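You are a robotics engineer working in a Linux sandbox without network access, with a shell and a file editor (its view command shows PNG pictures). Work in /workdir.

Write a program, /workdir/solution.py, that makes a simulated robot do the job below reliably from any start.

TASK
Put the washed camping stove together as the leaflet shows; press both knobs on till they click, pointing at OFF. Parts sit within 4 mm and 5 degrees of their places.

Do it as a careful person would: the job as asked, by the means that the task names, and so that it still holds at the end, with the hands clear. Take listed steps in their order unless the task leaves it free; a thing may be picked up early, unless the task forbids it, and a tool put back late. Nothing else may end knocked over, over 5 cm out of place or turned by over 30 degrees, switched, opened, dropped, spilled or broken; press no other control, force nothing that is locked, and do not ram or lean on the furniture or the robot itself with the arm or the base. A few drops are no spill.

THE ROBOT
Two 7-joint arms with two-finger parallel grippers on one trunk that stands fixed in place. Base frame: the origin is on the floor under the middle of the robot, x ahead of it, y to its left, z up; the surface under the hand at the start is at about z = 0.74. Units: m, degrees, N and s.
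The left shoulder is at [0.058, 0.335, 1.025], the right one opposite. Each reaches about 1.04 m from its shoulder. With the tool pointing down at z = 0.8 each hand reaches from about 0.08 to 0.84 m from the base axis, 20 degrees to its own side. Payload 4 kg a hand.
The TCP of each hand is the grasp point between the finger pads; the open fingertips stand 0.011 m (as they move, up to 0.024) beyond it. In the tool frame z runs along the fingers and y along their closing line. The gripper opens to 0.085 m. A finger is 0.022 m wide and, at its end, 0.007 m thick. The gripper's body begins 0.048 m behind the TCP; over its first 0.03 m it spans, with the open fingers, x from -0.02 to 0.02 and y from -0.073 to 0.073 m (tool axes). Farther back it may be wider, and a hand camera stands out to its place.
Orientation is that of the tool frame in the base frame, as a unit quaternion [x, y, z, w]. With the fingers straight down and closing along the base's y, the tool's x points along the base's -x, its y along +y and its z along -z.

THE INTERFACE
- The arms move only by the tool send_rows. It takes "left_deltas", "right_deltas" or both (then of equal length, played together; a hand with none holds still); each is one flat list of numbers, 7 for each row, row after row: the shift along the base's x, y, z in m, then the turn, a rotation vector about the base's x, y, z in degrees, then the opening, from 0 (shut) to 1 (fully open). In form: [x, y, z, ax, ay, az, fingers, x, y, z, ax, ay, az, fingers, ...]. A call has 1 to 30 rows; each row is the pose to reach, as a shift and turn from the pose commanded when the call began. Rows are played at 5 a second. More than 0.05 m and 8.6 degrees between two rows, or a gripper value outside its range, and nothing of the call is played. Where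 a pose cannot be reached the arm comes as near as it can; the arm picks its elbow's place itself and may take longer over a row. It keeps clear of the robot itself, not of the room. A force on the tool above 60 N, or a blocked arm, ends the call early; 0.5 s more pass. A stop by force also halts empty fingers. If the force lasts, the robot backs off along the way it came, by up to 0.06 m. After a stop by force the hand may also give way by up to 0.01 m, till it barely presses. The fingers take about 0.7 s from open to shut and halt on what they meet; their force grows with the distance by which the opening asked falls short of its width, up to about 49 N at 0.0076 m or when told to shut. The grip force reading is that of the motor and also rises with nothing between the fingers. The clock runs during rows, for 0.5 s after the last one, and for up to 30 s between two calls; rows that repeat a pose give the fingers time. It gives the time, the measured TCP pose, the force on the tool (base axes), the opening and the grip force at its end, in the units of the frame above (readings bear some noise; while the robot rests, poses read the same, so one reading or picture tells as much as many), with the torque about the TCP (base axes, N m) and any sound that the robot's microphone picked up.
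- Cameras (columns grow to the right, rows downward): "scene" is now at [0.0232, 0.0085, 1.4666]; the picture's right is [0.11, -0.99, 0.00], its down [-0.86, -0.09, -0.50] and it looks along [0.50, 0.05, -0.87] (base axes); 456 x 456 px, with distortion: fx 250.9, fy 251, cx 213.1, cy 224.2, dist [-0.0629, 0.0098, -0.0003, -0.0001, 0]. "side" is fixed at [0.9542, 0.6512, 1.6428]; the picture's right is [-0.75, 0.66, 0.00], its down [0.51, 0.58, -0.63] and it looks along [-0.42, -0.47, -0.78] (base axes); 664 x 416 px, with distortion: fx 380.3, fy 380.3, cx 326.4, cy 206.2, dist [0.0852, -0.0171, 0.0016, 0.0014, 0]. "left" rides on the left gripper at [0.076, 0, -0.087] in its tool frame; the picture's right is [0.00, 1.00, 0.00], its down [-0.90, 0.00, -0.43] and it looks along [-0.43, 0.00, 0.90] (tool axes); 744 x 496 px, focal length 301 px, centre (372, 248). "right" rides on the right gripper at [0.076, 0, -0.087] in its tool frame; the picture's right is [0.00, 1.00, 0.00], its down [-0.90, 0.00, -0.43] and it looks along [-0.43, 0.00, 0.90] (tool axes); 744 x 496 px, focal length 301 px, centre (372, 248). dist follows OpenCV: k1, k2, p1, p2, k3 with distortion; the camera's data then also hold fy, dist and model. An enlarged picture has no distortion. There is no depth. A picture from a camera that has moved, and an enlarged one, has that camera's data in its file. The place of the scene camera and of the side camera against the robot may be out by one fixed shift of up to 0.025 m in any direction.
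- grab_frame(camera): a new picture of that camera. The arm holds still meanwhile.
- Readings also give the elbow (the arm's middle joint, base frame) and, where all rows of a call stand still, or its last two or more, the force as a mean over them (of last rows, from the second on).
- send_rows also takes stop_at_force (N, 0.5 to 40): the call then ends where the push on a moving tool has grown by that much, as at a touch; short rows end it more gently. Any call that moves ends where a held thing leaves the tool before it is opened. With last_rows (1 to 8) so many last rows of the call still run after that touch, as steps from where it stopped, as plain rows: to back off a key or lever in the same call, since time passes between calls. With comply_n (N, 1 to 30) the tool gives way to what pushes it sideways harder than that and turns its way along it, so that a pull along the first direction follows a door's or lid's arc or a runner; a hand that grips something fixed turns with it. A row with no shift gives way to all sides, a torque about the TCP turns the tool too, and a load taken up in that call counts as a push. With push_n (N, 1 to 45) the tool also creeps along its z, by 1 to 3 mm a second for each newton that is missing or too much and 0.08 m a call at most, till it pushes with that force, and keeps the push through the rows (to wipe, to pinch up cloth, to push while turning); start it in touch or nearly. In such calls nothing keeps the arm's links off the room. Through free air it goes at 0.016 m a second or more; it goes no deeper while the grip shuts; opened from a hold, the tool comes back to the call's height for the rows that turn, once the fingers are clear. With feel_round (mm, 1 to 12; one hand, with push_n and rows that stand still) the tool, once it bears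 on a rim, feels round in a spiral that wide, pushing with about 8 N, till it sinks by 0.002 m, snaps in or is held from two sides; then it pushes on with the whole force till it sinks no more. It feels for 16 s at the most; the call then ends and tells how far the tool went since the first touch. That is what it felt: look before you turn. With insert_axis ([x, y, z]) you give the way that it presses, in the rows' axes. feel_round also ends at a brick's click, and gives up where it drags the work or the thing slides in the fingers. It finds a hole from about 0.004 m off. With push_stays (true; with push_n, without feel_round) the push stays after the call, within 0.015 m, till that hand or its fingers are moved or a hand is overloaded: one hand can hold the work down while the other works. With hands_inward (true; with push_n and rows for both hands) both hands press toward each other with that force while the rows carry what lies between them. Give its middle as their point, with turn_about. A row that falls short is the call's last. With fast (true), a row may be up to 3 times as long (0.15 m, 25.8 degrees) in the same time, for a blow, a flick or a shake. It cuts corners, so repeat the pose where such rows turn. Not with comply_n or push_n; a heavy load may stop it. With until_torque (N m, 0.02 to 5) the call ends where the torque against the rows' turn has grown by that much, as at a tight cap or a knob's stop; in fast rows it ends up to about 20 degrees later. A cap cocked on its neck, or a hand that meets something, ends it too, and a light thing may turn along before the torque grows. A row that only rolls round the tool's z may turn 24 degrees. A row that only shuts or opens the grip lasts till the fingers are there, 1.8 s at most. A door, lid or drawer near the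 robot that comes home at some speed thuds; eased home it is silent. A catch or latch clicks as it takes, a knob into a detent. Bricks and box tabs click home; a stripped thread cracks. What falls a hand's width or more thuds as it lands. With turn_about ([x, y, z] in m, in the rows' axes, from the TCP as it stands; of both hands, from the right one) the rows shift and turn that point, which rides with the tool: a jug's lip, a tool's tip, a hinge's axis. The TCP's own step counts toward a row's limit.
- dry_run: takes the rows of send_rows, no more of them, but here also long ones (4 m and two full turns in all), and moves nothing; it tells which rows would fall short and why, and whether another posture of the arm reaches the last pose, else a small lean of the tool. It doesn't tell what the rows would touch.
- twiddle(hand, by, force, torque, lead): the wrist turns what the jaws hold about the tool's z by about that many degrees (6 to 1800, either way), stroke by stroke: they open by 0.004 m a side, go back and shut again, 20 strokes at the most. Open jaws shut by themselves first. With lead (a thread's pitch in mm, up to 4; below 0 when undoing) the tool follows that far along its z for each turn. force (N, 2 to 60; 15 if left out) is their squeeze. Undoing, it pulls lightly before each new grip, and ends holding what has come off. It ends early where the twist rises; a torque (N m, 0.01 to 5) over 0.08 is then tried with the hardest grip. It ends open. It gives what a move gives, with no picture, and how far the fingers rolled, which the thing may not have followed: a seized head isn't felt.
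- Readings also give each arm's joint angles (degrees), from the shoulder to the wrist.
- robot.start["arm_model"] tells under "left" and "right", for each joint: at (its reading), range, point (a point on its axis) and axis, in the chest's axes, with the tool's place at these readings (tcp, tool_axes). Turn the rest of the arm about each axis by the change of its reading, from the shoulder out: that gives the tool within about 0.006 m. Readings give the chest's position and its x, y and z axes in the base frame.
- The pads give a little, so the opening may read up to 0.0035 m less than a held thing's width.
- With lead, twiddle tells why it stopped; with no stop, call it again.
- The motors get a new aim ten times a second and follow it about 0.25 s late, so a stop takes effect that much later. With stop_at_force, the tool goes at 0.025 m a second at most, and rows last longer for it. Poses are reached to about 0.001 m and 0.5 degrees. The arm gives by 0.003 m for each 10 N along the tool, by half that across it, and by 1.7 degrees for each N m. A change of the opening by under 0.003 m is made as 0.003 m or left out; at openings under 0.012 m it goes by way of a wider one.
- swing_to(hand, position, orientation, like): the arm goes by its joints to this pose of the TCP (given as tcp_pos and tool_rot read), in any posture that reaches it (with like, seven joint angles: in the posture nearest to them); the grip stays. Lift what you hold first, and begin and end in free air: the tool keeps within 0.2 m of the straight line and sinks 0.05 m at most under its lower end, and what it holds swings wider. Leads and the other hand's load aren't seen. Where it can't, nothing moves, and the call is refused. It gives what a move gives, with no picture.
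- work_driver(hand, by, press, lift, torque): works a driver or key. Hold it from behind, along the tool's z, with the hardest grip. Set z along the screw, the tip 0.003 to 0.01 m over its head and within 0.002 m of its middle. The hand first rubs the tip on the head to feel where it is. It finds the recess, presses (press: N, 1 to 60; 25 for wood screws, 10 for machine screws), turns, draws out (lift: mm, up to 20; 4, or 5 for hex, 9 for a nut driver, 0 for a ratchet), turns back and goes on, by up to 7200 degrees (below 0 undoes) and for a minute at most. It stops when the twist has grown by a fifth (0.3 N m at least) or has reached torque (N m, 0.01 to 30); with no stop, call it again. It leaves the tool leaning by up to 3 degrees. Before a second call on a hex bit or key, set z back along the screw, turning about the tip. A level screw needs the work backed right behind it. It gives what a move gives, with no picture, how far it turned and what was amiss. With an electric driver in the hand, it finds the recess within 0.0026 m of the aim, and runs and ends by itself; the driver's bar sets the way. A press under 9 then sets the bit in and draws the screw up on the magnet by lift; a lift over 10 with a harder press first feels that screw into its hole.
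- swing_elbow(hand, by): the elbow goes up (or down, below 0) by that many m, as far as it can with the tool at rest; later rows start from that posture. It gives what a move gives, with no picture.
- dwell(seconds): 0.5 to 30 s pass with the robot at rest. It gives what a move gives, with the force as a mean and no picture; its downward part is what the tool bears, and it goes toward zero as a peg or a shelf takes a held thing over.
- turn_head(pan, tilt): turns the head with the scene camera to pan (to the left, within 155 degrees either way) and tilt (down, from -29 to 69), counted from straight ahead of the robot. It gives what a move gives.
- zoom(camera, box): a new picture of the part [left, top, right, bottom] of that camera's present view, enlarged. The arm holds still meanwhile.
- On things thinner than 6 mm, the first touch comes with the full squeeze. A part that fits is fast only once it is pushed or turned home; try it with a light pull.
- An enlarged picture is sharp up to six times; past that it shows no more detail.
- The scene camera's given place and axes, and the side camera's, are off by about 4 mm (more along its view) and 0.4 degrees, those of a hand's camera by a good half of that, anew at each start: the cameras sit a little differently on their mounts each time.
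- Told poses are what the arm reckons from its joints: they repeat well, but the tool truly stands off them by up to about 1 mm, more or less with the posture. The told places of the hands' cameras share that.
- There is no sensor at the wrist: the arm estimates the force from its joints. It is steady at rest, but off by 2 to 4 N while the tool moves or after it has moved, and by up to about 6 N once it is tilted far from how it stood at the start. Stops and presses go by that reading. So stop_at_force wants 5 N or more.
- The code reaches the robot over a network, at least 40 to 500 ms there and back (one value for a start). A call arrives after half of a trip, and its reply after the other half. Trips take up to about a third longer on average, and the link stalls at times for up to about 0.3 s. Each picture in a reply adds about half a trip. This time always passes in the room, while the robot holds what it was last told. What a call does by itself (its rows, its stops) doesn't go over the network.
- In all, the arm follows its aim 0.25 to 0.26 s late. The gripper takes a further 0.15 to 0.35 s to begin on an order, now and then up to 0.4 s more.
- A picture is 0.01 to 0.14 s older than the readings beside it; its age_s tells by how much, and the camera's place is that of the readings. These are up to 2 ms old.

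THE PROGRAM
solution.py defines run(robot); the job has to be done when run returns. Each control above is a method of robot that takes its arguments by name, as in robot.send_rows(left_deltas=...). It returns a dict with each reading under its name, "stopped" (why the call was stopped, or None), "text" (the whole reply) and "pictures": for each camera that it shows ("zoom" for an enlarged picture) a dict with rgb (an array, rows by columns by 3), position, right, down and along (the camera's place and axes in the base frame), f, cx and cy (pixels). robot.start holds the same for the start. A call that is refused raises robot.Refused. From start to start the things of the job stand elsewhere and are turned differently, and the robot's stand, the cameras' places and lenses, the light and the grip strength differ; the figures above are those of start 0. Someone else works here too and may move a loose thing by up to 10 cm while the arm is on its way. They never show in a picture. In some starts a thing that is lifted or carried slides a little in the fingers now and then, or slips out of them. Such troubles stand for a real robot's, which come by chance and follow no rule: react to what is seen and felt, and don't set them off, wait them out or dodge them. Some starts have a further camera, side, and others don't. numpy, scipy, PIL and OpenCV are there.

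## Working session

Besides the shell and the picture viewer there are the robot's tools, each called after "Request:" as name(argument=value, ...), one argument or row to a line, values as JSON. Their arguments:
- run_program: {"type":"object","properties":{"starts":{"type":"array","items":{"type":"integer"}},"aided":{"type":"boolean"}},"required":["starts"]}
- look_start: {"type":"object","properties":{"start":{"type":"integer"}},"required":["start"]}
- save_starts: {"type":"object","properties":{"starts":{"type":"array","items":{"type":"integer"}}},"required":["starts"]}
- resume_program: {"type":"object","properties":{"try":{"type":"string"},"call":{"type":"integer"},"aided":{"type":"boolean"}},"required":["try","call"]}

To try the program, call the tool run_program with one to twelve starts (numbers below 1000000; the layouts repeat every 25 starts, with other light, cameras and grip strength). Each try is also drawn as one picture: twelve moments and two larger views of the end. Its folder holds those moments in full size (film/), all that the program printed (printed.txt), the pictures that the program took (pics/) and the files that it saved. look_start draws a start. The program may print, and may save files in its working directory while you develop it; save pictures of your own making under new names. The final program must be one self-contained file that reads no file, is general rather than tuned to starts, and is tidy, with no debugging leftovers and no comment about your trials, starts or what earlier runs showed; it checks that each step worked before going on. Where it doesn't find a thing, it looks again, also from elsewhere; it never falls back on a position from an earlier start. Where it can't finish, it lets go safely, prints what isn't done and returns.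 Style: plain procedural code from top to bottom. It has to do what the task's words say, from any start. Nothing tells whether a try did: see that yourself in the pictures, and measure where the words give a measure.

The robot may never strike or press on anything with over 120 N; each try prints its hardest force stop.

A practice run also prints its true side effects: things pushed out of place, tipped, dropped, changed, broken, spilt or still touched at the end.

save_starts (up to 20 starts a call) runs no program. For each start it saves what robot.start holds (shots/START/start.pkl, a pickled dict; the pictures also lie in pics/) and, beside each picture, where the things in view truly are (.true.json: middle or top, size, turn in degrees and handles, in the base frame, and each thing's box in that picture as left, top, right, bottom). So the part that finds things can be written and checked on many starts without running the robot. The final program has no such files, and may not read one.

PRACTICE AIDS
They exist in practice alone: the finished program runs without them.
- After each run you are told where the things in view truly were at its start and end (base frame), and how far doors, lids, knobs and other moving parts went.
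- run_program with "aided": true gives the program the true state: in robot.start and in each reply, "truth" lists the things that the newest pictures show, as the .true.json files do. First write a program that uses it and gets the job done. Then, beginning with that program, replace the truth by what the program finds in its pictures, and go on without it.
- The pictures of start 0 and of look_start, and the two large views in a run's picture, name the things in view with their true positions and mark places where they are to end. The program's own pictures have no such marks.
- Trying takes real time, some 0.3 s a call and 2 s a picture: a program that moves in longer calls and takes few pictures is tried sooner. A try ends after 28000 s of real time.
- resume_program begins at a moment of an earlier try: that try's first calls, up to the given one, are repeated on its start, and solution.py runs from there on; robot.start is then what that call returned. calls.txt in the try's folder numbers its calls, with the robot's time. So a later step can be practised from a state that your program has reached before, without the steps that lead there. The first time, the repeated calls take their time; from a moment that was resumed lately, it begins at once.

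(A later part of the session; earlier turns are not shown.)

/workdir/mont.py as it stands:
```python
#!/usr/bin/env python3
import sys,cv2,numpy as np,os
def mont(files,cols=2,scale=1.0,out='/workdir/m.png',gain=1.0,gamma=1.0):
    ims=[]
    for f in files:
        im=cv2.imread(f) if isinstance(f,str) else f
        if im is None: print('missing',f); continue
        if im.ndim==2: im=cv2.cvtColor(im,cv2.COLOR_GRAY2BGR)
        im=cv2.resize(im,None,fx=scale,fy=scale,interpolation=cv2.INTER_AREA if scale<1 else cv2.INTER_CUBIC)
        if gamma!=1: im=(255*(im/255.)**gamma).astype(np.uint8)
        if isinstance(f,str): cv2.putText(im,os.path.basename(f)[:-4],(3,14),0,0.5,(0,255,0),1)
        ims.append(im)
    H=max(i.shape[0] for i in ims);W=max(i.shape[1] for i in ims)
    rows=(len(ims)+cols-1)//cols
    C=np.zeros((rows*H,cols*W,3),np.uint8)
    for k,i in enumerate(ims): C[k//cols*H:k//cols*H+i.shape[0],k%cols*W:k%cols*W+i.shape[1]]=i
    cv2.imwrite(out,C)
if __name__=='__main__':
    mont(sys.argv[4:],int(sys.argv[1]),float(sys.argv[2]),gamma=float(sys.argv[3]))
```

```bash
cd /workdir && cat g3.py && cat solution.py && head -c 2500 lay.py && ls runs runs/008_start0
```

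```text
from geo import *
import glob,sys,os
def brass(p):
    I=cv2.GaussianBlur(p['rgb'].astype(np.float32),(0,0),1.5)+10
    m=((I[...,0]-I[...,2])/I[...,0]>.42).astype(np.uint8)
    n,l,st,c=cv2.connectedComponentsWithStats(m); k=1+st[1:,4].argmax(); return c[k]+.5
out={}
for s in (0,1,15):
  for h in ('left','right'):
    C=np.array(stove(s)); pics=[];ks=[];vs=[]
    for i in range(4):
        for k in range(2):
            f=f'runs/008_start{s}/{h}_C{i}j{k}.png'
            if os.path.exists(f):
                p=loadpic(f); u=projd(p,[C[0]+.016,C[1]+.095*(1-2*k),.802])
                if abs(u[1]-248)<90 and abs(u[0]-372)<150: p['i']=len(pics);pics.append(prep(p));ks.append(1-2*k);vs.append(i)
    cen=[brass(p) for p in pics]
    def jet(x,k): return np.array([x[6]-k*x[10]*np.sin(x[9]),x[7]+k*x[10]*np.cos(x[9]),x[8]])
    x0=np.r_[np.zeros(6),C[0]+.016,C[1],.802,0,.095]
    r=least_squares(lambda x:np.r_[np.concatenate([(projd(fix(p,x[:6]),jet(x,k))-c)/3 for p,k,c in zip(pics,ks,cen)]),x[:6]/.004,(x[8]-.802)/.001,(x[10]-.095)/.0005],x0)
    x0=np.r_[r.x,.0254,.008,.013,np.zeros(12)]
    def model(x,i,p):
        q=fix(p,x[:6]); q['position']=q['position']+x[14+3*vs[i]:17+3*vs[i]]; j=jet(x,ks[i])
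        return (q,)+cat([circ(j,x[11],j[2]),circ(j,x[12],j[2]+x[13],48)])
    x=fit(pics,model,x0,(8,6,4,3,2,2),lambda y:y[14:]*1e3)
    print(s,h,len(pics),'cam',(x[:3]*1e3).round(2),np.degrees(x[3:6]).round(2),'mid',((x[6:8]-C[:2])*1e3).round(2),'z',x[8].round(4),'yaw',np.degrees(x[9]).round(2),(x[10:14]*1e3).round(2),'off',(x[14:]*1e3).round(1))
    out[s,h]=x
pickle.dump(out,open('cal.pkl','wb'))
draw(pics,model,x,3,.7)
import numpy as np, cv2, pickle, json
from scipy.spatial.transform import Rotation as Rot
class S: pass
SH={'left':np.array([0.06,0.33,1.025]),'right':np.array([0.06,-0.33,1.025])}
def save(n,p,h=None):
    cv2.imwrite(n+'.png',p['rgb'][:,:,::-1])
    d={k:(v.tolist() if hasattr(v,'tolist') else v) for k,v in p.items() if k!='rgb'}
    if h: d.update(hand=h,tcp=list(S.last[h+'_tcp_pos']),quat=list(S.last[h+'_tool_rot']),width=S.last[h+'_grip_width'],joints=list(S.last[h+'_joint angles']))
    json.dump(d,open(n+'.json','w'))
def Rz(a): return Rot.from_euler('z',a,degrees=True)
def tool(yaw=0,lean=0):
    return Rz(yaw)*Rot.from_euler('y',-lean,degrees=True)*Rot.from_quat([1,0,0,0])
def init(robot):
    S.robot=robot; S.last=robot.start
    S.grip={h:min(1,robot.start[h+'_grip_width']/0.085) for h in ('left','right')}
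def pose(h): return np.array(S.last[h+'_tcp_pos']),Rot.from_quat(S.last[h+'_tool_rot'])
def yawof(R):
    y=R.apply([0,1,0]); return np.degrees(np.arctan2(y[0],-y[1]))
def rows(h,L,**kw):
    r=S.robot.send_rows(**{h+'_deltas':[float(x) for l in L for x in l]},**kw); S.last=r
    if r['stopped']: print('STOP',r['stopped'])
    return r
def move(h,pos=None,rot=None,grip=None,step=0.04,astep=8,hold=0,**kw):
    p0,r0=pose(h)
    pos=p0 if pos is None else np.array(pos,float)
    rot=r0 if rot is None else rot
    if grip is not None: S.grip[h]=grip
    for _ in range(8):
        p0,r0=pose(h); y0,y1=yawof(r0),yawof(rot)
        j7=-S.last[h+'_joint angles'][6]*S.robot.start['arm_model'][h]['axis'][6][2]
        if abs(y0)>150 and y0*j7>0: y0-=np.sign(y0)*360
        b0,b1=Rz(-y0)*r0,Rz(-y1)*rot; rv=(b1*b0.inv()).as_rotvec(degrees=True)
        d=pos-p0
        n=int(max(1,np.ceil(np.linalg.norm(d)/step),np.ceil(np.hypot(np.linalg.norm(rv),y1-y0)/astep)))
        m=min(n,30-hold,int(165*n/max(1e-6,np.hypot(np.linalg.norm(rv),y1-y0))))
        L=[]
        for i in list(range(1,m+1))+[m]*hold:
            t=i/n; R=Rz(y0+t*(y1-y0))*Rot.from_rotvec(rv*t,degrees=True)*b0
            L.append(list(d*t)+list((R*r0.inv()).as_rotvec(degrees=True))+[S.grip[h]])
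        r=rows(h,L,**kw)
        if r['stopped'] or m==n:
            e=np.linalg.norm(pose(h)[0]-pos)
            if e>0.003 and not kw: print('SHORT',h,round(e,4),r[h+'_joint angles'],[l for l in r['text'].split('\n') if ' hand ' in l])
            return r
def proj(p,X):
    X=np.asarray(X,float)-p['position']
    z=X@p['along']
    return np.stack([p['cx']+p['f']*(X@p['right'])/z,p['cy']+p['f']*(X@p['down'])/z],-1)
def grab(c): return S.robot.grab_frame(camera=c)['pictures'][c]
def zoomat(c,p,X,rad):
    u=proj(p,X); r=rad*p['f']/((np.array(X)-p['position'])@p['along'])
    H,W=p['rgb'].shape[:2]
    box=[max(0,u[0]-r*W/H),max(0,u[1]-r),min(W,u[0]+r*W/H),min(H,u[1]+r)]
    return S.robot.zoom(camera=c,box=[int(round(b)) for b in box])['pictures']['zoom']
CAM=np.array([0.076,0,-0.087]); ALONG=np.array([-0.43,0,0.903])
def aim(h,X,dist,rot,up=0,**kw):
    a=Rot.from_euler('y',up,degrees=True).apply(ALONG)
    return move(h,np.array(X)-rot.apply(CAM+dist*a),rot,**kw)
def campic(h):
    p,R=pose(h)
    return dict(position=p+R.apply(CAM),right=R.apply([0,1,0]),down=R.apply([-0.903,0,-0.43]),along=R.apply(ALONG),f=300.9,cx=372,cy=248,rgb=np.zeros((496,744,3)))
def zoom(h,X,rad): return zoomat(h,campic(h),X,rad)
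def camto(h,C,rot,**kw): return move(h,np.array(C)-rot.apply(CAM),rot,**kw)
def azim(h,X): return np.degrees(np.arctan2(X[1]-SH[h][1],X[0]-SH[h][0]))
LAY={0: {'stove': [0.658, 0.05, 0.781], 'things': [('drip ring', [0.552, 0.363, 0.747], -95.0), ('large burner body', [0.404, 0.31, 0.75], 148.0), ('large flame ring', [0.458, 0.156, 0.748], -81.0), ('large burner cap', [0.461, 0.53, 0.747], -128.0), ('pan support', [0.717, 0.344, 0.768], -176.0), ('wind shield', [0.75, 0.474, 0.786], -82.0), ('drip ring', [0.498, -0.318, 0.747], -3.0), ('small burner body', [0.479, -0.119, 0.75], -24.0), ('small flame ring', [0.412, -0.05, 0.748], -4.0), ('small burner cap', [0.539, -0.437, 0.747], 28.0), ('pan support', [0.695, -0.25, 0.768], -70.0), ('wind shield', [0.792, -0.402, 0.786], -112.0), ('stove knob', [0.444, 0.078, 0.75], -54.0), ('stove knob', [0.492, 0.005, 0.75], -142.0)]}, 1: {'stove': [0.758, 0.1, 0.781], 'things': [('drip ring', [0.632, 0.402, 0.747], -89.0), ('large burner body', [0.563, 0.283, 0.75], -87.0), ('large flame ring', [0.577, 0.206, 0.748], -94.0), ('large burner cap', [0.613, 0.625, 0.747], -128.0), ('pan support', [0.891, 0.411, 0.768], -10.0), ('wind shield', [0.648, 0.493, 0.786], -90.0), ('drip ring', [0.602, -0.218, 0.747], -77.0), ('small burner body', [0.571, -0.082, 0.75], -50.0), ('small flame ring', [0.524, 0.038, 0.748], 106.0), ('small burner cap', [0.574, -0.387, 0.747], -180.0), ('pan support', [0.795, -0.2, 0.768], -70.0), ('wind shield', [0.749, -0.334, 0.786], -83.0), ('stove knob', [0.607, 0.129, 0.75], 173.0), ('stove knob', [0.59, 0.069, 0.75], -8.0)]}, 2: {'stove': [0.657, 0.0, 0.781], 'things': [('drip ring', [0.621, 0.336, 0.747], -92.0), ('large burner body', [0.485, -0.112, 0.75], -101.0), ('large flame ring', [0.41, 0.168, 0.748],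 65.0), ('large burner cap', [0.511, 0.463, 0.747], -69.0), ('pan support', [0.789, 0.31, 0.768], -99.0), ('wind shield', [0.657, 0.467, 0.786], -67.0), ('drip ring', [0.524, -0.324, 0.747], -171.0), ('small burner body', [0.434, -0.183, 0.75], -86.0), ('small flame ring', [0.417, 0.015, 0.748], 122.0), ('small burner cap', [0.517, -0.552, 0.747], 42.0), ('pan support', [0.695, -0.3, 0.768], -70.0), ('wind shield', [0.575, -0.455, 0.786], -102.0), ('stove knob', [0.5, 0.056, 0.75], 123.0), ('stove knob', [0.494, -0.041, 0.75], -63.0)]}, 3: {'stove': [0.707, -0.1, 0.781], 'things': [('drip ring', [0.556, 0.225, 0.747], -91.0), ('large burner body', [0.515, 0.09, 0.75], -90.0), ('large flame ring', [0.517, 0.011, 0.748], -106.0), ('large burner cap', [0.488, 0.357, 0.747], -146.0), ('pan support', [0.76, 0.197, 0.768], -167.0), ('wind shield', [0.746, 0.358, 0.786], -66.0), ('drip ring', [0.621, -0.437, 0.747], -28.0), ('small burner body', [0.464, -0.356, 0.75], 111.0), ('small flame ring', [0.536, -0.267, 0.748], -73.0), ('small burner cap', [0.58, -0.577, 0.747], -149.0), ('pan support', [0.837, -0.403, 0.768], 75.0), ('wind shield', [0.776, -0.565, 0.786], -82.0), ('stove knob', [0.493, -0.072, 0.75], 123.0), ('stove knob', [0.554, -0.081, 0.75], -174.0)]}, 4: {'stove': [0.657, 0.0, 0.781], 'things': [('drip ring', [0.509, 0.323, 0.747], 13.0), ('large burner body', [0.449, 0.183, 0.75], -88.0), ('large flame ring', [0.471, 0.085, 0.748], 0.0), ('large burner cap', [0.53, 0.527, 0.747], 150.0), ('pan support', [0.695, 0.297, 0.768], 176.0), ('wind shield', [0.67, 0.428, 0.786], -91.0), ('drip ring', [0.568, -0.296, 0.747], -114.0), ('small burner body', [0.436, -0.198, 0.75], -95.0), ('small flame ring', [0.464, -0.125, 0.748], -111.0), ('small burner cap', [0.432, -0.377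, 0.747], 1.0), ('pan support', [0.764, -0.304, 0.768], -93.0), ('wind shield', [0.721, -0.458, 0.786], -110.0), ('stove knob', [0.475, 0.014, 0.75], -62.0), ('stove knob', [0.469, -0.057, 0.75], 30.0)]}, 5: {'stove': [0.607, -0.05, 0.781], 'things': [('drip ring', [0.419, 0.391, 0.747], 61.0), ('large burner body', [0.472, 0.227, 0.75], -105.0), ('large flame ring', [0.434, 0.061, 0.748], -85.0), ('large burner cap', [0.57, 0.517, 0.747], -42.0), ('pan support', [0.659, 0.252, 0.768], -111.0), ('wind shield', [0.642, 0.395, 0.786], -90.0), ('drip ring', [0.452, -0.347, 0.747], -64.0), ('small burner body', [0.506, -0.596, 0.75], 152.0), ('small flame ring', [0.4, -0.148, 0.748], -94.0), ('small burner cap', [0.717, -0.564, 0.747], -9.0), ('pan support', [0.645, -0.35, 0.768], -70.0), ('wind shield', [0.582, -0.476, 0.786], -88.0), ('stove knob', [0.396, -0.019, 0.75], 29.0), ('stove knob', [0.432, -0.08, 0.75], -34.0)]}, 6: {'stove': [0.657, 0.0, 0.781], 'things': [('drip ring', [0.485, 0.294, 0.747], -91.0), ('large burner body', [0.489, 0.189, 0.75], -96.0), ('large flame ring', [0.443, 0.104, 0.748], -90.0), ('large burner cap', [0.491, 0.428, 0.747], -67.0), ('pan support', [0.695, 0.3, 0.768], -110.0), ('wind shield', [0.684, 0.458, 0.786], -93.0), ('drip ring', [0.475, -0.281, 0.747], 14.0), ('small burner body', [0.596, -0.481, 0.75], 95.0), ('small flame ring', [0.488, -0.142, 0.748], 120.0), ('small burner cap', [0.44, -0.442, 0.747], 137.0), ('pan support', [0.695, -0.3, 0.768], -70.0), ('wind shield', [0.754, -0.451, 0.786], -77.0), ('stove knob', [0.467, 0.038, 0.75], 154.0), ('stove knob', [0.498, -0.075, 0.75], -76.0)]}, 7: {'stove': [0.657, -0.1, 0.781], 'things': [('drip ring', [0.48, 0.343, 0.747], -109.0), ('large burner body', [0.534, 0.154, 0.75], -88.0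), ('large flame ring', [0.473, 0.002, 0.748], -110.0), ('large burner cap', [0.646, 0.434, 0.747], -134.0), ('pan support', [0.695, 0.2, 0.768], -110.0), ('wind shield', [0.655, 0.325, 0.786], -90.0), ('drip ring', [0.531, -0.386, 0.747], -88.0), ('small burner body', [0.424, -0.361, 0.75], 50.0), ('small flame ring', [0.486, -0.277, 0.748], -98.0), ('small burner cap', [0.411, -0.458, 0.747], -64.0), ('pan support', [0.695, -0.4, 0.768], -70.0), ('wind shield', [0.71, -0.56, 0.786], -70.0), ('stove knob', [0.442, -0.077, 0.75], 99.0), ('stove knob', [0.475, -0.184, 0.75], 145.0)]}, 8: {'stove': [0.708, 0.05, 0.781], 'things': [('drip ring', [0.558, 0.352, 0.747], 77.0), ('large burner body', [0.503, 0.237, 0.75], -97.0), ('large flame ring', [0.494, 0.153, 0.748], -94.0), ('large burner cap', [0.562, 0.6, 0.747], -86.0), ('pan support', [0.798, 0.336, 0.768], -180.0), ('wind shield', [0.63, 0.493, 0.786], -99.0), ('drip ring', [0.517, -0.317, 0.747], 25.0), ('small burner body', [0.585, -0.479, 0.75], 174.0), ('small flame ring', [0.547, -0.141, 0.748], -128.0), ('small burner cap', [0.464, -0.155, 0.747], -76.0), ('pan support', [0.742, -0.253, 0.768], -69.0), ('wind shield', [0.705, -0.375, 0.786], -90.0), ('stove knob', [0.528, 0.065, 0.75], -105.0), ('stove knob', [0.523, 0.0, 0.75], 91.0)]}, 9: {'stove': [0.657, -0.1, 0.781], 'things': [('drip ring', [0.555, 0.175, 0.747], -91.0), ('large burner body', [0.403, 0.107, 0.75], 130.0), ('large flame ring', [0.47, -0.007, 0.748], -81.0), ('large burner cap', [0.602, 0.454, 0.747], -61.0), ('pan support', [0.726, 0.207, 0.768], -97.0), ('wind shield', [0.623, 0.328, 0.786], -93.0), ('drip ring', [0.491, -0.389, 0.747], 103.0), ('small burner body', [0.423, -0.276, 0.75], 153.0), ('small flame ring', [0.471, -0.201, 0.748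], -95.0), ('small burner cap', [0.548, -0.505, 0.747], -59.0), ('pan support', [0.695, -0.4, 0.768], -70.0), ('wind shield', [0.72, -0.546, 0.786], -90.0), ('stove knob', [0.457, -0.089, 0.75], 99.0), ('stove knob', [0.426, -0.141, 0.75], 173.0)]}, 10: {'stove': [0.707, -0.05, 0.781], 'things': [('drip ring', [0.589, 0.245, 0.747], -97.0), ('large burner body', [0.523, 0.367, 0.75], -73.0), ('large flame ring', [0.505, 0.07, 0.748], -126.0), ('large burner cap', [0.573, 0.488, 0.747], -59.0), ('pan support', [0.795, 0.27, 0.768], 175.0), ('wind shield', [0.705, 0.375, 0.786], -90.0), ('drip ring', [0.504, -0.371, 0.747], -92.0), ('small burner body', [0.625, -0.541, 0.75], 16.0), ('small flame ring', [0.547, -0.18, 0.748], -29.0), ('small burner cap', [0.549, -0.6, 0.747], -6.0), ('pan support', [0.923, -0.357, 0.768], 167.0), ('wind shield', [0.677, -0.429, 0.786], -111.0), ('stove knob', [0.531, -0.034, 0.75], 106.0), ('stove knob', [0.503, -0.104, 0.75], 43.0)]}, 11: {'stove': [0.707, 0.0, 0.781], 'things': [('drip ring', [0.548, 0.323, 0.747], 75.0), ('large burner body', [0.515, 0.19, 0.75], -90.0), ('large flame ring', [0.524, 0.112, 0.748], -96.0), ('large burner cap', [0.552, 0.48, 0.747], -12.0), ('pan support', [0.745, 0.3, 0.768], -110.0), ('wind shield', [0.714, 0.461, 0.786], -75.0), ('drip ring', [0.605, -0.309, 0.747], -89.0), ('small burner body', [0.48, -0.247, 0.75], -96.0), ('small flame ring', [0.526, -0.14, 0.748], -28.0), ('small burner cap', [0.564, -0.443, 0.747], -99.0), ('pan support', [0.747, -0.32, 0.768], 91.0), ('wind shield', [0.811, -0.458, 0.786], -87.0), ('stove knob', [0.493, 0.034, 0.75], -23.0), ('stove knob', [0.526, -0.074, 0.75], 25.0)]}, 12: {'stove': [0.658, 0.05, 0.781], 'things': [('drip ring', [0.531, 0.355, 0.747], -95.0), ('large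 burner body', [0.412, 0.317, 0.75], -47.0), ('large flame ring', [0.495, -0.115, 0.748], 176.0), ('large burner cap', [0.529, 0.562, 0.747], -180.0), ('pan support', [0.695, 0.35, 0.768], -110.0), ('wind shield', [0.701, 0.474, 0.786], -91.0), ('drip ring', [0.494, -0.243, 0.747], -163.0), ('small burner body', [0.448, 0.039, 0.75], -103.0), ('small flame ring', [0.416, -0.104, 0.748], -86.0), ('small burner cap', [0.58, -0.41, 0.747], -98.0), ('pan support', [0.695, -0.25, 0.768], -70.0), ('wind shield', [0.711, -0.401, 0.786], -89.0), ('stove knob', [0.455, 0.19, 0.75], -147.0), ('stove knob', [0.439, 0.119, 0.75], 162.0)]}, 13: {'stove': [0.708, 0.1, 0.781], 'things': [('drip ring', [0.542, 0.494, 0.747], -79.0), ('large burner body', [0.447, 0.36, 0.75], -48.0), ('large flame ring', [0.518, 0.253, 0.748], -118.0), ('large burner cap', [0.613, 0.628, 0.747], 39.0), ('pan support', [0.74, 0.403, 0.768], 177.0), ('wind shield', [0.738, 0.519, 0.786], -84.0), ('drip ring', [0.553, -0.2, 0.747], -96.0), ('small burner body', [0.558, -0.305, 0.75], -59.0), ('small flame ring', [0.543, 0.01, 0.748], -71.0), ('small burner cap', [0.507, -0.095, 0.747], 105.0), ('pan support', [0.779, -0.202, 0.768], 168.0), ('wind shield', [0.69, -0.34, 0.786], -79.0), ('stove knob', [0.513, 0.169, 0.75], -127.0), ('stove knob', [0.543, 0.076, 0.75], -27.0)]}, 14: {'stove': [0.707, -0.1, 0.781], 'things': [('drip ring', [0.513, 0.2, 0.747], -91.0), ('large burner body', [0.513, 0.075, 0.75], -80.0), ('large flame ring', [0.518, -0.27, 0.748], 91.0), ('large burner cap', [0.566, 0.332, 0.747], 11.0), ('pan support', [0.745, 0.2, 0.768], -110.0), ('wind shield', [0.822, 0.332, 0.786], -82.0), ('drip ring', [0.58, -0.395, 0.747], -90.0), ('small burner body', [0.464, -0.16, 0.75], -86.0), ('small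 flame ring', [0.488, -0.397, 0.748], 91.0), ('small burner cap', [0.536, -0.506, 0.747], 144.0), ('pan support', [0.731, -0.414, 0.768], 101.0), ('wind shield', [0.667, -0.534, 0.786], -92.0), ('stove knob', [0.471, 0.001, 0.75], 171.0), ('stove knob', [0.524, -0.143, 0.75], 146.0)]}, 15: {'stove': [0.708, 0.1, 0.781], 'things': [('drip ring', [0.725, 0.412, 0.747], 180.0), ('large burner body', [0.553, 0.345, 0.75], -105.0), ('large flame ring', [0.521, 0.234, 0.748], -151.0), ('large burner cap', [0.522, 0.585, 0.747], 64.0), ('pan support', [0.963, 0.395, 0.768], -20.0), ('wind shield', [0.666, 0.544, 0.786], -80.0), ('drip ring', [0.546, -0.192, 0.747], -79.0), ('small burner body', [0.529, -0.306, 0.75], -7.0), ('small flame ring', [0.522, -0.047, 0.748], 108.0), ('small burner cap', [0.673, -0.429, 0.747], 77.0), ('pan support', [0.745, -0.2, 0.768], -70.0), ('wind shield', [0.747, -0.356, 0.786], -93.0), ('stove knob', [0.542, 0.133, 0.75], -39.0), ('stove knob', [0.529, 0.057, 0.75], -56.0)]}, 16: {'stove': [0.658, 0.05, 0.781], 'things': [('drip ring', [0.545, 0.33, 0.747], -75.0), ('large burner body', [0.415, 0.392, 0.75], 114.0), ('large flame ring', [0.471, 0.181, 0.748], -96.0), ('large burner cap', [0.806, 0.54, 0.747], 16.0), ('pan support', [0.793, 0.354, 0.768], -107.0), ('wind shield', [0.668, 0.475, 0.786], -91.0), ('drip ring', [0.466, -0.27, 0.747], 82.0), ('small burner body', [0.502, -0.169, 0.75], -174.0), ('small flame ring', [0.467, -0.07, 0.748], 111.0), ('small burner cap', [0.531, -0.391, 0.747], -111.0), ('pan support', [0.695, -0.25, 0.768], -70.0), ('wind shield', [0.756, -0.409, 0.786], -112.0), ('stove knob', [0.44, 0.094, 0.75], 22.0), ('stove knob', [0.489, 0.004, 0.75], -53.0)]}, 17: {'stove': [0.708, 0.05, 0.781], 'things': [('drip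 ring', [0.647, 0.334, 0.747], -93.0), ('large burner body', [0.501, 0.233, 0.75], -76.0), ('large flame ring', [0.538, 0.145, 0.748], -12.0), ('large burner cap', [0.496, 0.481, 0.747], -98.0), ('pan support', [0.874, 0.369, 0.768], 174.0), ('wind shield', [0.632, 0.498, 0.786], -117.0), ('drip ring', [0.58, -0.245, 0.747], -90.0), ('small burner body', [0.544, -0.345, 0.75], -47.0), ('small flame ring', [0.52, -0.139, 0.748], -80.0), ('small burner cap', [0.847, -0.475, 0.747], -179.0), ('pan support', [0.745, -0.25, 0.768], -70.0), ('wind shield', [0.732, -0.377, 0.786], -90.0), ('stove knob', [0.508, 0.067, 0.75], 53.0), ('stove knob', [0.526, -0.02, 0.75], 89.0)]}, 18: {'stove': [0.708, 0.05, 0.781], 'things': [('drip ring', [0.498, 0.406, 0.747], -117.0), ('large burner body', [0.507, 0.219, 0.75], -91.0), ('large flame ring', [0.547, 0.145, 0.748], -88.0), ('large burner cap', [0.601, 0.557, 0.747], 76.0), ('pan support', [0.681, 0.347, 0.768], -175.0), ('wind shield', [0.719, 0.472, 0.786], -88.0), ('drip ring', [0.599, -0.243, 0.747], -87.0), ('small burner body', [0.527, -0.374, 0.75], -14.0), ('small flame ring', [0.463, -0.165, 0.748], 89.0), ('small burner cap', [0.657, -0.454, 0.747], 150.0), ('pan support', [0.778, -0.241, 0.768], -82.0), ('wind shield', [0.686, -0.367, 0.786], -93.0), ('stove knob', [0.542, -0.016, 0.75], -115.0), ('stove knob', [0.537, -0.145, 0.75], -150.0)]}, 19: {'stove': [0.757, 0.05, 0.781], 'things': [('drip ring', [0.614, 0.36, 0.747], -88.0), ('large burner body', [0.57, 0.242, 0.75], -91.0), ('large flame ring', [0.585, 0.166, 0.748], -88.0), ('large burner cap', [0.556, 0.504, 0.747], -151.0), ('pan support', [0.795, 0.353, 0.768], -107.0), ('wind shield', [0.706, 0.518, 0.786], -87.0), ('drip ring', [0.625, -0.254, 0.747], -89.0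), ('small burner body', [0.521, -0.285, 0.75], 158.0), ('small flame ring', [0.591, -0.072, 0.748], 57.0), ('small burner cap', [0.525, -0.38, 0.747], 176.0), ('pan support', [0.795, -0.25, 0.768], -70.0), ('wind shield', [0.674, -0.394, 0.786], -103.0), ('stove knob', [0.55, 0.001, 0.75], -107.0), ('stove knob', [0.535, 0.063, 0.75], 171.0)]}, 20: {'stove': [0.707, 0.0, 0.781], 'things': [('drip ring', [0.639, 0.313, 0.747], -114.0), ('large burner body', [0.453, 0.325, 0.75], 118.0), ('large flame ring', [0.516, 0.149, 0.748], 142.0), ('large burner cap', [0.548, 0.445, 0.747], -124.0), ('pan support', [0.855, 0.297, 0.768], -104.0), ('wind shield', [0.703, 0.469, 0.786], -106.0), ('drip ring', [0.55, -0.388, 0.747], -99.0), ('small burner body', [0.549, -0.218, 0.75], -152.0), ('small flame ring', [0.55, -0.142, 0.748], -22.0), ('small burner cap', [0.662, -0.495, 0.747], -126.0), ('pan support', [0.745, -0.3, 0.768], -70.0), ('wind shield', [0.804, -0.462, 0.786], -90.0), ('stove knob', [0.485, -0.09, 0.75], -155.0), ('stove knob', [0.546, 0.003, 0.75], 123.0)]}, 21: {'stove': [0.657, -0.05, 0.781], 'things': [('drip ring', [0.485, 0.274, 0.747], -93.0), ('large burner body', [0.53, 0.455, 0.75], -178.0), ('large flame ring', [0.478, 0.096, 0.748], 59.0), ('large burner cap', [0.803, 0.422, 0.747], 108.0), ('pan support', [0.691, 0.259, 0.768], -95.0), ('wind shield', [0.649, 0.372, 0.786], -93.0), ('drip ring', [0.528, -0.39, 0.747], -86.0), ('small burner body', [0.437, -0.196, 0.75], 178.0), ('small flame ring', [0.434, -0.266, 0.748], 91.0), ('small burner cap', [0.545, -0.545, 0.747], 36.0), ('pan support', [0.695, -0.35, 0.768], -70.0), ('wind shield', [0.716, -0.512, 0.786], -108.0), ('stove knob', [0.451, 0.012, 0.75], -120.0), ('stove knob', [0.494, -0.128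, 0.75], -125.0)]}, 22: {'stove': [0.657, -0.05, 0.781], 'things': [('drip ring', [0.49, 0.25, 0.747], -169.0), ('large burner body', [0.477, 0.136, 0.75], -92.0), ('large flame ring', [0.448, 0.057, 0.748], -85.0), ('large burner cap', [0.468, 0.408, 0.747], 67.0), ('pan support', [0.695, 0.25, 0.768], -110.0), ('wind shield', [0.636, 0.42, 0.786], -105.0), ('drip ring', [0.503, -0.365, 0.747], 136.0), ('small burner body', [0.49, -0.08, 0.75], 106.0), ('small flame ring', [0.437, -0.161, 0.748], 6.0), ('small burner cap', [0.534, -0.621, 0.747], -163.0), ('pan support', [0.695, -0.35, 0.768], -70.0), ('wind shield', [0.689, -0.512, 0.786], -103.0), ('stove knob', [0.438, -0.017, 0.75], -122.0), ('stove knob', [0.419, -0.083, 0.75], 119.0)]}, 23: {'stove': [0.657, -0.05, 0.781], 'things': [('drip ring', [0.551, 0.299, 0.747], -86.0), ('large burner body', [0.463, 0.138, 0.75], -164.0), ('large flame ring', [0.452, 0.029, 0.748], -104.0), ('large burner cap', [0.54, 0.526, 0.747], 151.0), ('pan support', [0.739, 0.254, 0.768], -110.0), ('wind shield', [0.62, 0.413, 0.786], -86.0), ('drip ring', [0.512, -0.374, 0.747], -93.0), ('small burner body', [0.456, -0.252, 0.75], -173.0), ('small flame ring', [0.494, -0.153, 0.748], -100.0), ('small burner cap', [0.596, -0.589, 0.747], 26.0), ('pan support', [0.695, -0.35, 0.768], -70.0), ('wind shield', [0.716, -0.515, 0.786], -96.0), ('stove knob', [0.472, -0.046, 0.75], 131.0), ('stove knob', [0.413, -0.153, 0.75], 72.0)]}, 24: {'stove': [0.657, 0.0, 0.781], 'things': [('drip ring', [0.501, 0.392, 0.747], -9.0), ('large burner body', [0.465, 0.197, 0.75], -123.0), ('large flame ring', [0.411, -0.163, 0.748], 22.0), ('large burner cap', [0.565, 0.526, 0.747], 148.0), ('pan support', [0.714, 0.303, 0.768], 154.0), ('wind shield',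 [0.674, 0.439, 0.786], -84.0), ('drip ring', [0.53, -0.321, 0.747], -88.0), ('small burner body', [0.427, -0.249, 0.75], -70.0), ('small flame ring', [0.434, -0.028, 0.748], -1.0), ('small burner cap', [0.458, -0.495, 0.747], 54.0), ('pan support', [0.695, -0.3, 0.768], -70.0), ('wind shield', [0.646, -0.44, 0.786], -99.0), ('stove knob', [0.479, 0.103, 0.75], -93.0), ('stove knob', [0.502, -0.094, 0.75], 66.0)]}}
< truncated lines 95-125 >
...,1.06],tool(0,0),grip=1)
      move('left',[0.5,0.10,1.05],tool(-90,0)); move('left',[0.5,0.10,1.05],tool(-90,60))
      move('left',[0.5,0.10,1.08],tool(-90,100),hold=2)
      save('g_side',zoom('left',[0.5,-0.15,1.14],0.14),'right')
      move('right',rot=tool(-90,0),hold=2); save('g_front',zoom('left',[0.5,-0.15,1.11],0.11),'right')
      move('right',grip=0.4,hold=4); save('g_front40',zoom('left',[0.5,-0.15,1.11],0.11),'right')
      move('right',grip=0.0,hold=4); save('g_front0',zoom('left',[0.5,-0.15,1.11],0.11),'right')
LAY={0: {'stove': [0.658, 0.05, 0.781], 'things': [('drip ring', [0.552, 0.363, 0.747], -95.0), ('large burner body', [0.404, 0.31, 0.75], 148.0), ('large flame ring', [0.458, 0.156, 0.748], -81.0), ('large burner cap', [0.461, 0.53, 0.747], -128.0), ('pan support', [0.717, 0.344, 0.768], -176.0), ('wind shield', [0.75, 0.474, 0.786], -82.0), ('drip ring', [0.498, -0.318, 0.747], -3.0), ('small burner body', [0.479, -0.119, 0.75], -24.0), ('small flame ring', [0.412, -0.05, 0.748], -4.0), ('small burner cap', [0.539, -0.437, 0.747], 28.0), ('pan support', [0.695, -0.25, 0.768], -70.0), ('wind shield', [0.792, -0.402, 0.786], -112.0), ('stove knob', [0.444, 0.078, 0.75], -54.0), ('stove knob', [0.492, 0.005, 0.75], -142.0)]}, 1: {'stove': [0.758, 0.1, 0.781], 'things': [('drip ring', [0.632, 0.402, 0.747], -89.0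), ('large burner body', [0.563, 0.283, 0.75], -87.0), ('large flame ring', [0.577, 0.206, 0.748], -94.0), ('large burner cap', [0.613, 0.625, 0.747], -128.0), ('pan support', [0.891, 0.411, 0.768], -10.0), ('wind shield', [0.648, 0.493, 0.786], -90.0), ('drip ring', [0.602, -0.218, 0.747], -77.0), ('small burner body', [0.571, -0.082, 0.75], -50.0), ('small flame ring', [0.524, 0.038, 0.748], 106.0), ('small burner cap', [0.574, -0.387, 0.747], -180.0), ('pan support', [0.795, -0.2, 0.768], -70.0), ('wind shield', [0.749, -0.334, 0.786], -83.0), ('stove knob', [0.607, 0.129, 0.75], 173.0), ('stove knob', [0.59, 0.069, 0.75], -8.0)]}, 2: {'stove': [0.657, 0.0, 0.781], 'things': [('drip ring', [0.621, 0.336, 0.747], -92.0), ('large burner body', [0.485, -0.112, 0.75], -101.0), ('large flame ring', [0.41, 0.168, 0.748], 65.0), ('large burner cap', [0.511, 0.463, 0.747], -69.0), ('pan support', [0.789, 0.31, 0.768], -99.0), ('wind shield', [0.657, 0.467, 0.786], -67.0), ('drip ring', [0.524, -0.324, 0.747], -171.0), ('small burner body', [0.434, -0.183, 0.75], -86.0), ('small flame ring', [0.417, 0.015, 0.748], 122.0), ('small burner cap', [0.517, -0.552, 0.747], 42.0), ('pan support', [0.695, -0.3, 0.768], -70.0), ('wind shield', [0.575, -0.455, 0.786], -102.0), ('stove knob', [0.5, 0.056, 0.75], 123.0), ('stove knob', [0.494, -0.041, 0.75], -63.0)]}, 3: {'stove': [0.707, -0.1, 0.781], 'things': [('drip ring', [0.556, 0.225, 0.747], -91.0), ('large burner body', [0.515, 0.09, 0.75], -90.0), ('large flame ring', [0.517, 0.011, 0.748], -106.0), ('large burner cap', [0.488, 0.357, 0.747], -146.0), ('pan support', [0.76, 0.197, 0.768], -167.0), ('wind shieruns:
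003_start0
004_start0
005_start0
006_start0
007_start1
008_start0
008_start1
008_start15

runs/008_start0:
calls.txt
film
film.png
g_front.json
g_front.png
g_front0.json
g_front0.png
g_front40.json
g_front40.png
g_side.json
g_side.png
left_A.json
left_A.png
left_B.json
left_B.png
left_C0.json
left_C0.png
left_C0j0.json
left_C0j0.png
left_C0j1.json
left_C0j1.png
left_C1.json
left_C1.png
left_C1j0.json
left_C1j0.png
left_C1j1.json
left_C1j1.png
left_C2.json
left_C2.png
left_C2j0.json
left_C2j0.png
left_C2j1.json
left_C2j1.png
left_C3.json
left_C3.png
left_C3j0.json
left_C3j0.png
left_C3j1.json
left_C3j1.png
left_dripring_0.json
left_dripring_0.png
left_dripring_1.json
left_dripring_1.png
left_dripring_2.json
left_dripring_2.png
left_largeburnerbody_0.json
left_largeburnerbody_0.png
left_largeburnerbody_1.json
left_largeburnerbody_1.png
left_largeburnerbody_2.json
left_largeburnerbody_2.png
left_largeburnercap_0.json
left_largeburnercap_0.png
left_largeburnercap_1.json
left_largeburnercap_1.png
left_largeburnercap_2.json
left_largeburnercap_2.png
left_largeflamering_0.json
left_largeflamering_0.png
left_largeflamering_1.json
left_largeflamering_1.png
left_largeflamering_2.json
left_largeflamering_2.png
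left_pansupport_0.json
left_pansupport_0.png
left_pansupport_1.json
left_pansupport_1.png
left_pansupport_2.json
left_pansupport_2.png
left_slot_0.json
left_slot_0.png
left_slot_1.json
left_slot_1.png
left_slot_2.json
left_slot_2.png
left_spindle_0.json
left_spindle_0.png
left_spindle_1.json
left_spindle_1.png
left_spindle_2.json
left_spindle_2.png
left_stoveknob_0.json
left_stoveknob_0.png
left_stoveknob_1.json
left_stoveknob_1.png
left_stoveknob_2.json
left_stoveknob_2.png
left_windshield_0.json
left_windshield_0.png
left_windshield_1.json
left_windshield_1.png
left_windshield_2.json
left_windshield_2.png
pics
printed.txt
right_A.json
right_A.png
right_B.json
right_B.png
right_C0.json
right_C0.png
right_C0j0.json
right_C0j0.png
right_C0j1.json
right_C0j1.png
right_C1.json
right_C1.png
right_C1j0.json
right_C1j0.png
right_C1j1.json
right_C1j1.png
right_C2.json
right_C2.png
right_C2j0.json
right_C2j0.png
right_C2j1.json
right_C2j1.png
right_C3.json
right_C3.png
right_C3j0.json
right_C3j0.png
right_C3j1.json
right_C3j1.png
right_dripring_0.json
right_dripring_0.png
right_dripring_1.json
right_dripring_1.png
right_dripring_2.json
right_dripring_2.png
right_pansupport_0.json
right_pansupport_0.png
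right_pansupport_1.json
right_pansupport_1.png
right_pansupport_2.json
right_pansupport_2.png
right_slot_0.json
right_slot_0.png
right_slot_1.json
right_slot_1.png
right_slot_2.json
right_slot_2.png
right_smallburnerbody_0.json
right_smallburnerbody_0.png
right_smallburnerbody_1.json
right_smallburnerbody_1.png
right_smallburnerbody_2.json
right_smallburnerbody_2.png
right_smallburnercap_0.json
right_smallburnercap_0.png
right_smallburnercap_1.json
right_smallburnercap_1.png
right_smallburnercap_2.json
right_smallburnercap_2.png
right_smallflamering_0.json
right_smallflamering_0.png
right_smallflamering_1.json
right_smallflamering_1.png
right_smallflamering_2.json
right_smallflamering_2.png
right_spindle_0.json
right_spindle_0.png
right_spindle_1.json
right_spindle_1.png
right_spindle_2.json
right_spindle_2.png
right_stoveknob_0.json
right_stoveknob_0.png
right_stoveknob_1.json
right_stoveknob_1.png
right_stoveknob_2.json
right_stoveknob_2.png
right_windshield_0.json
right_windshield_0.png
right_windshield_1.json
right_windshield_1.png
right_windshield_2.json
right_windshield_2.png
solution.py
```

View /workdir/start0/pics/000_scene.png

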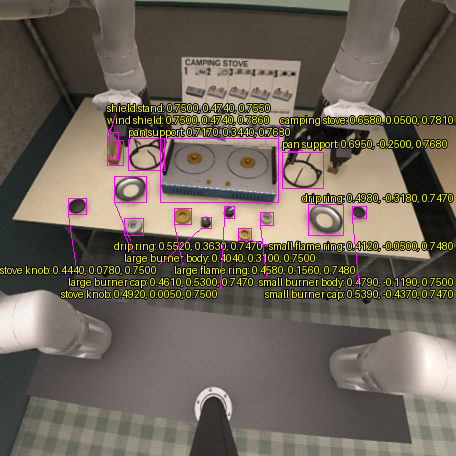

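```bash
cd /workdir && ./mont.py 2 1.0 0.9 runs/008_start0/left_A.png runs/008_start0/right_A.png runs/008_start0/left_B.png runs/008_start0/right_B.png && cp m.png m1.png && ./mont.py 4 0.5 0.9 runs/008_start0/left_{dripring,largeburnerbody,largeflamering,largeburnercap,pansupport,stoveknob,windshield,slot}_{0,1}.png
```

```text
(no output)
```

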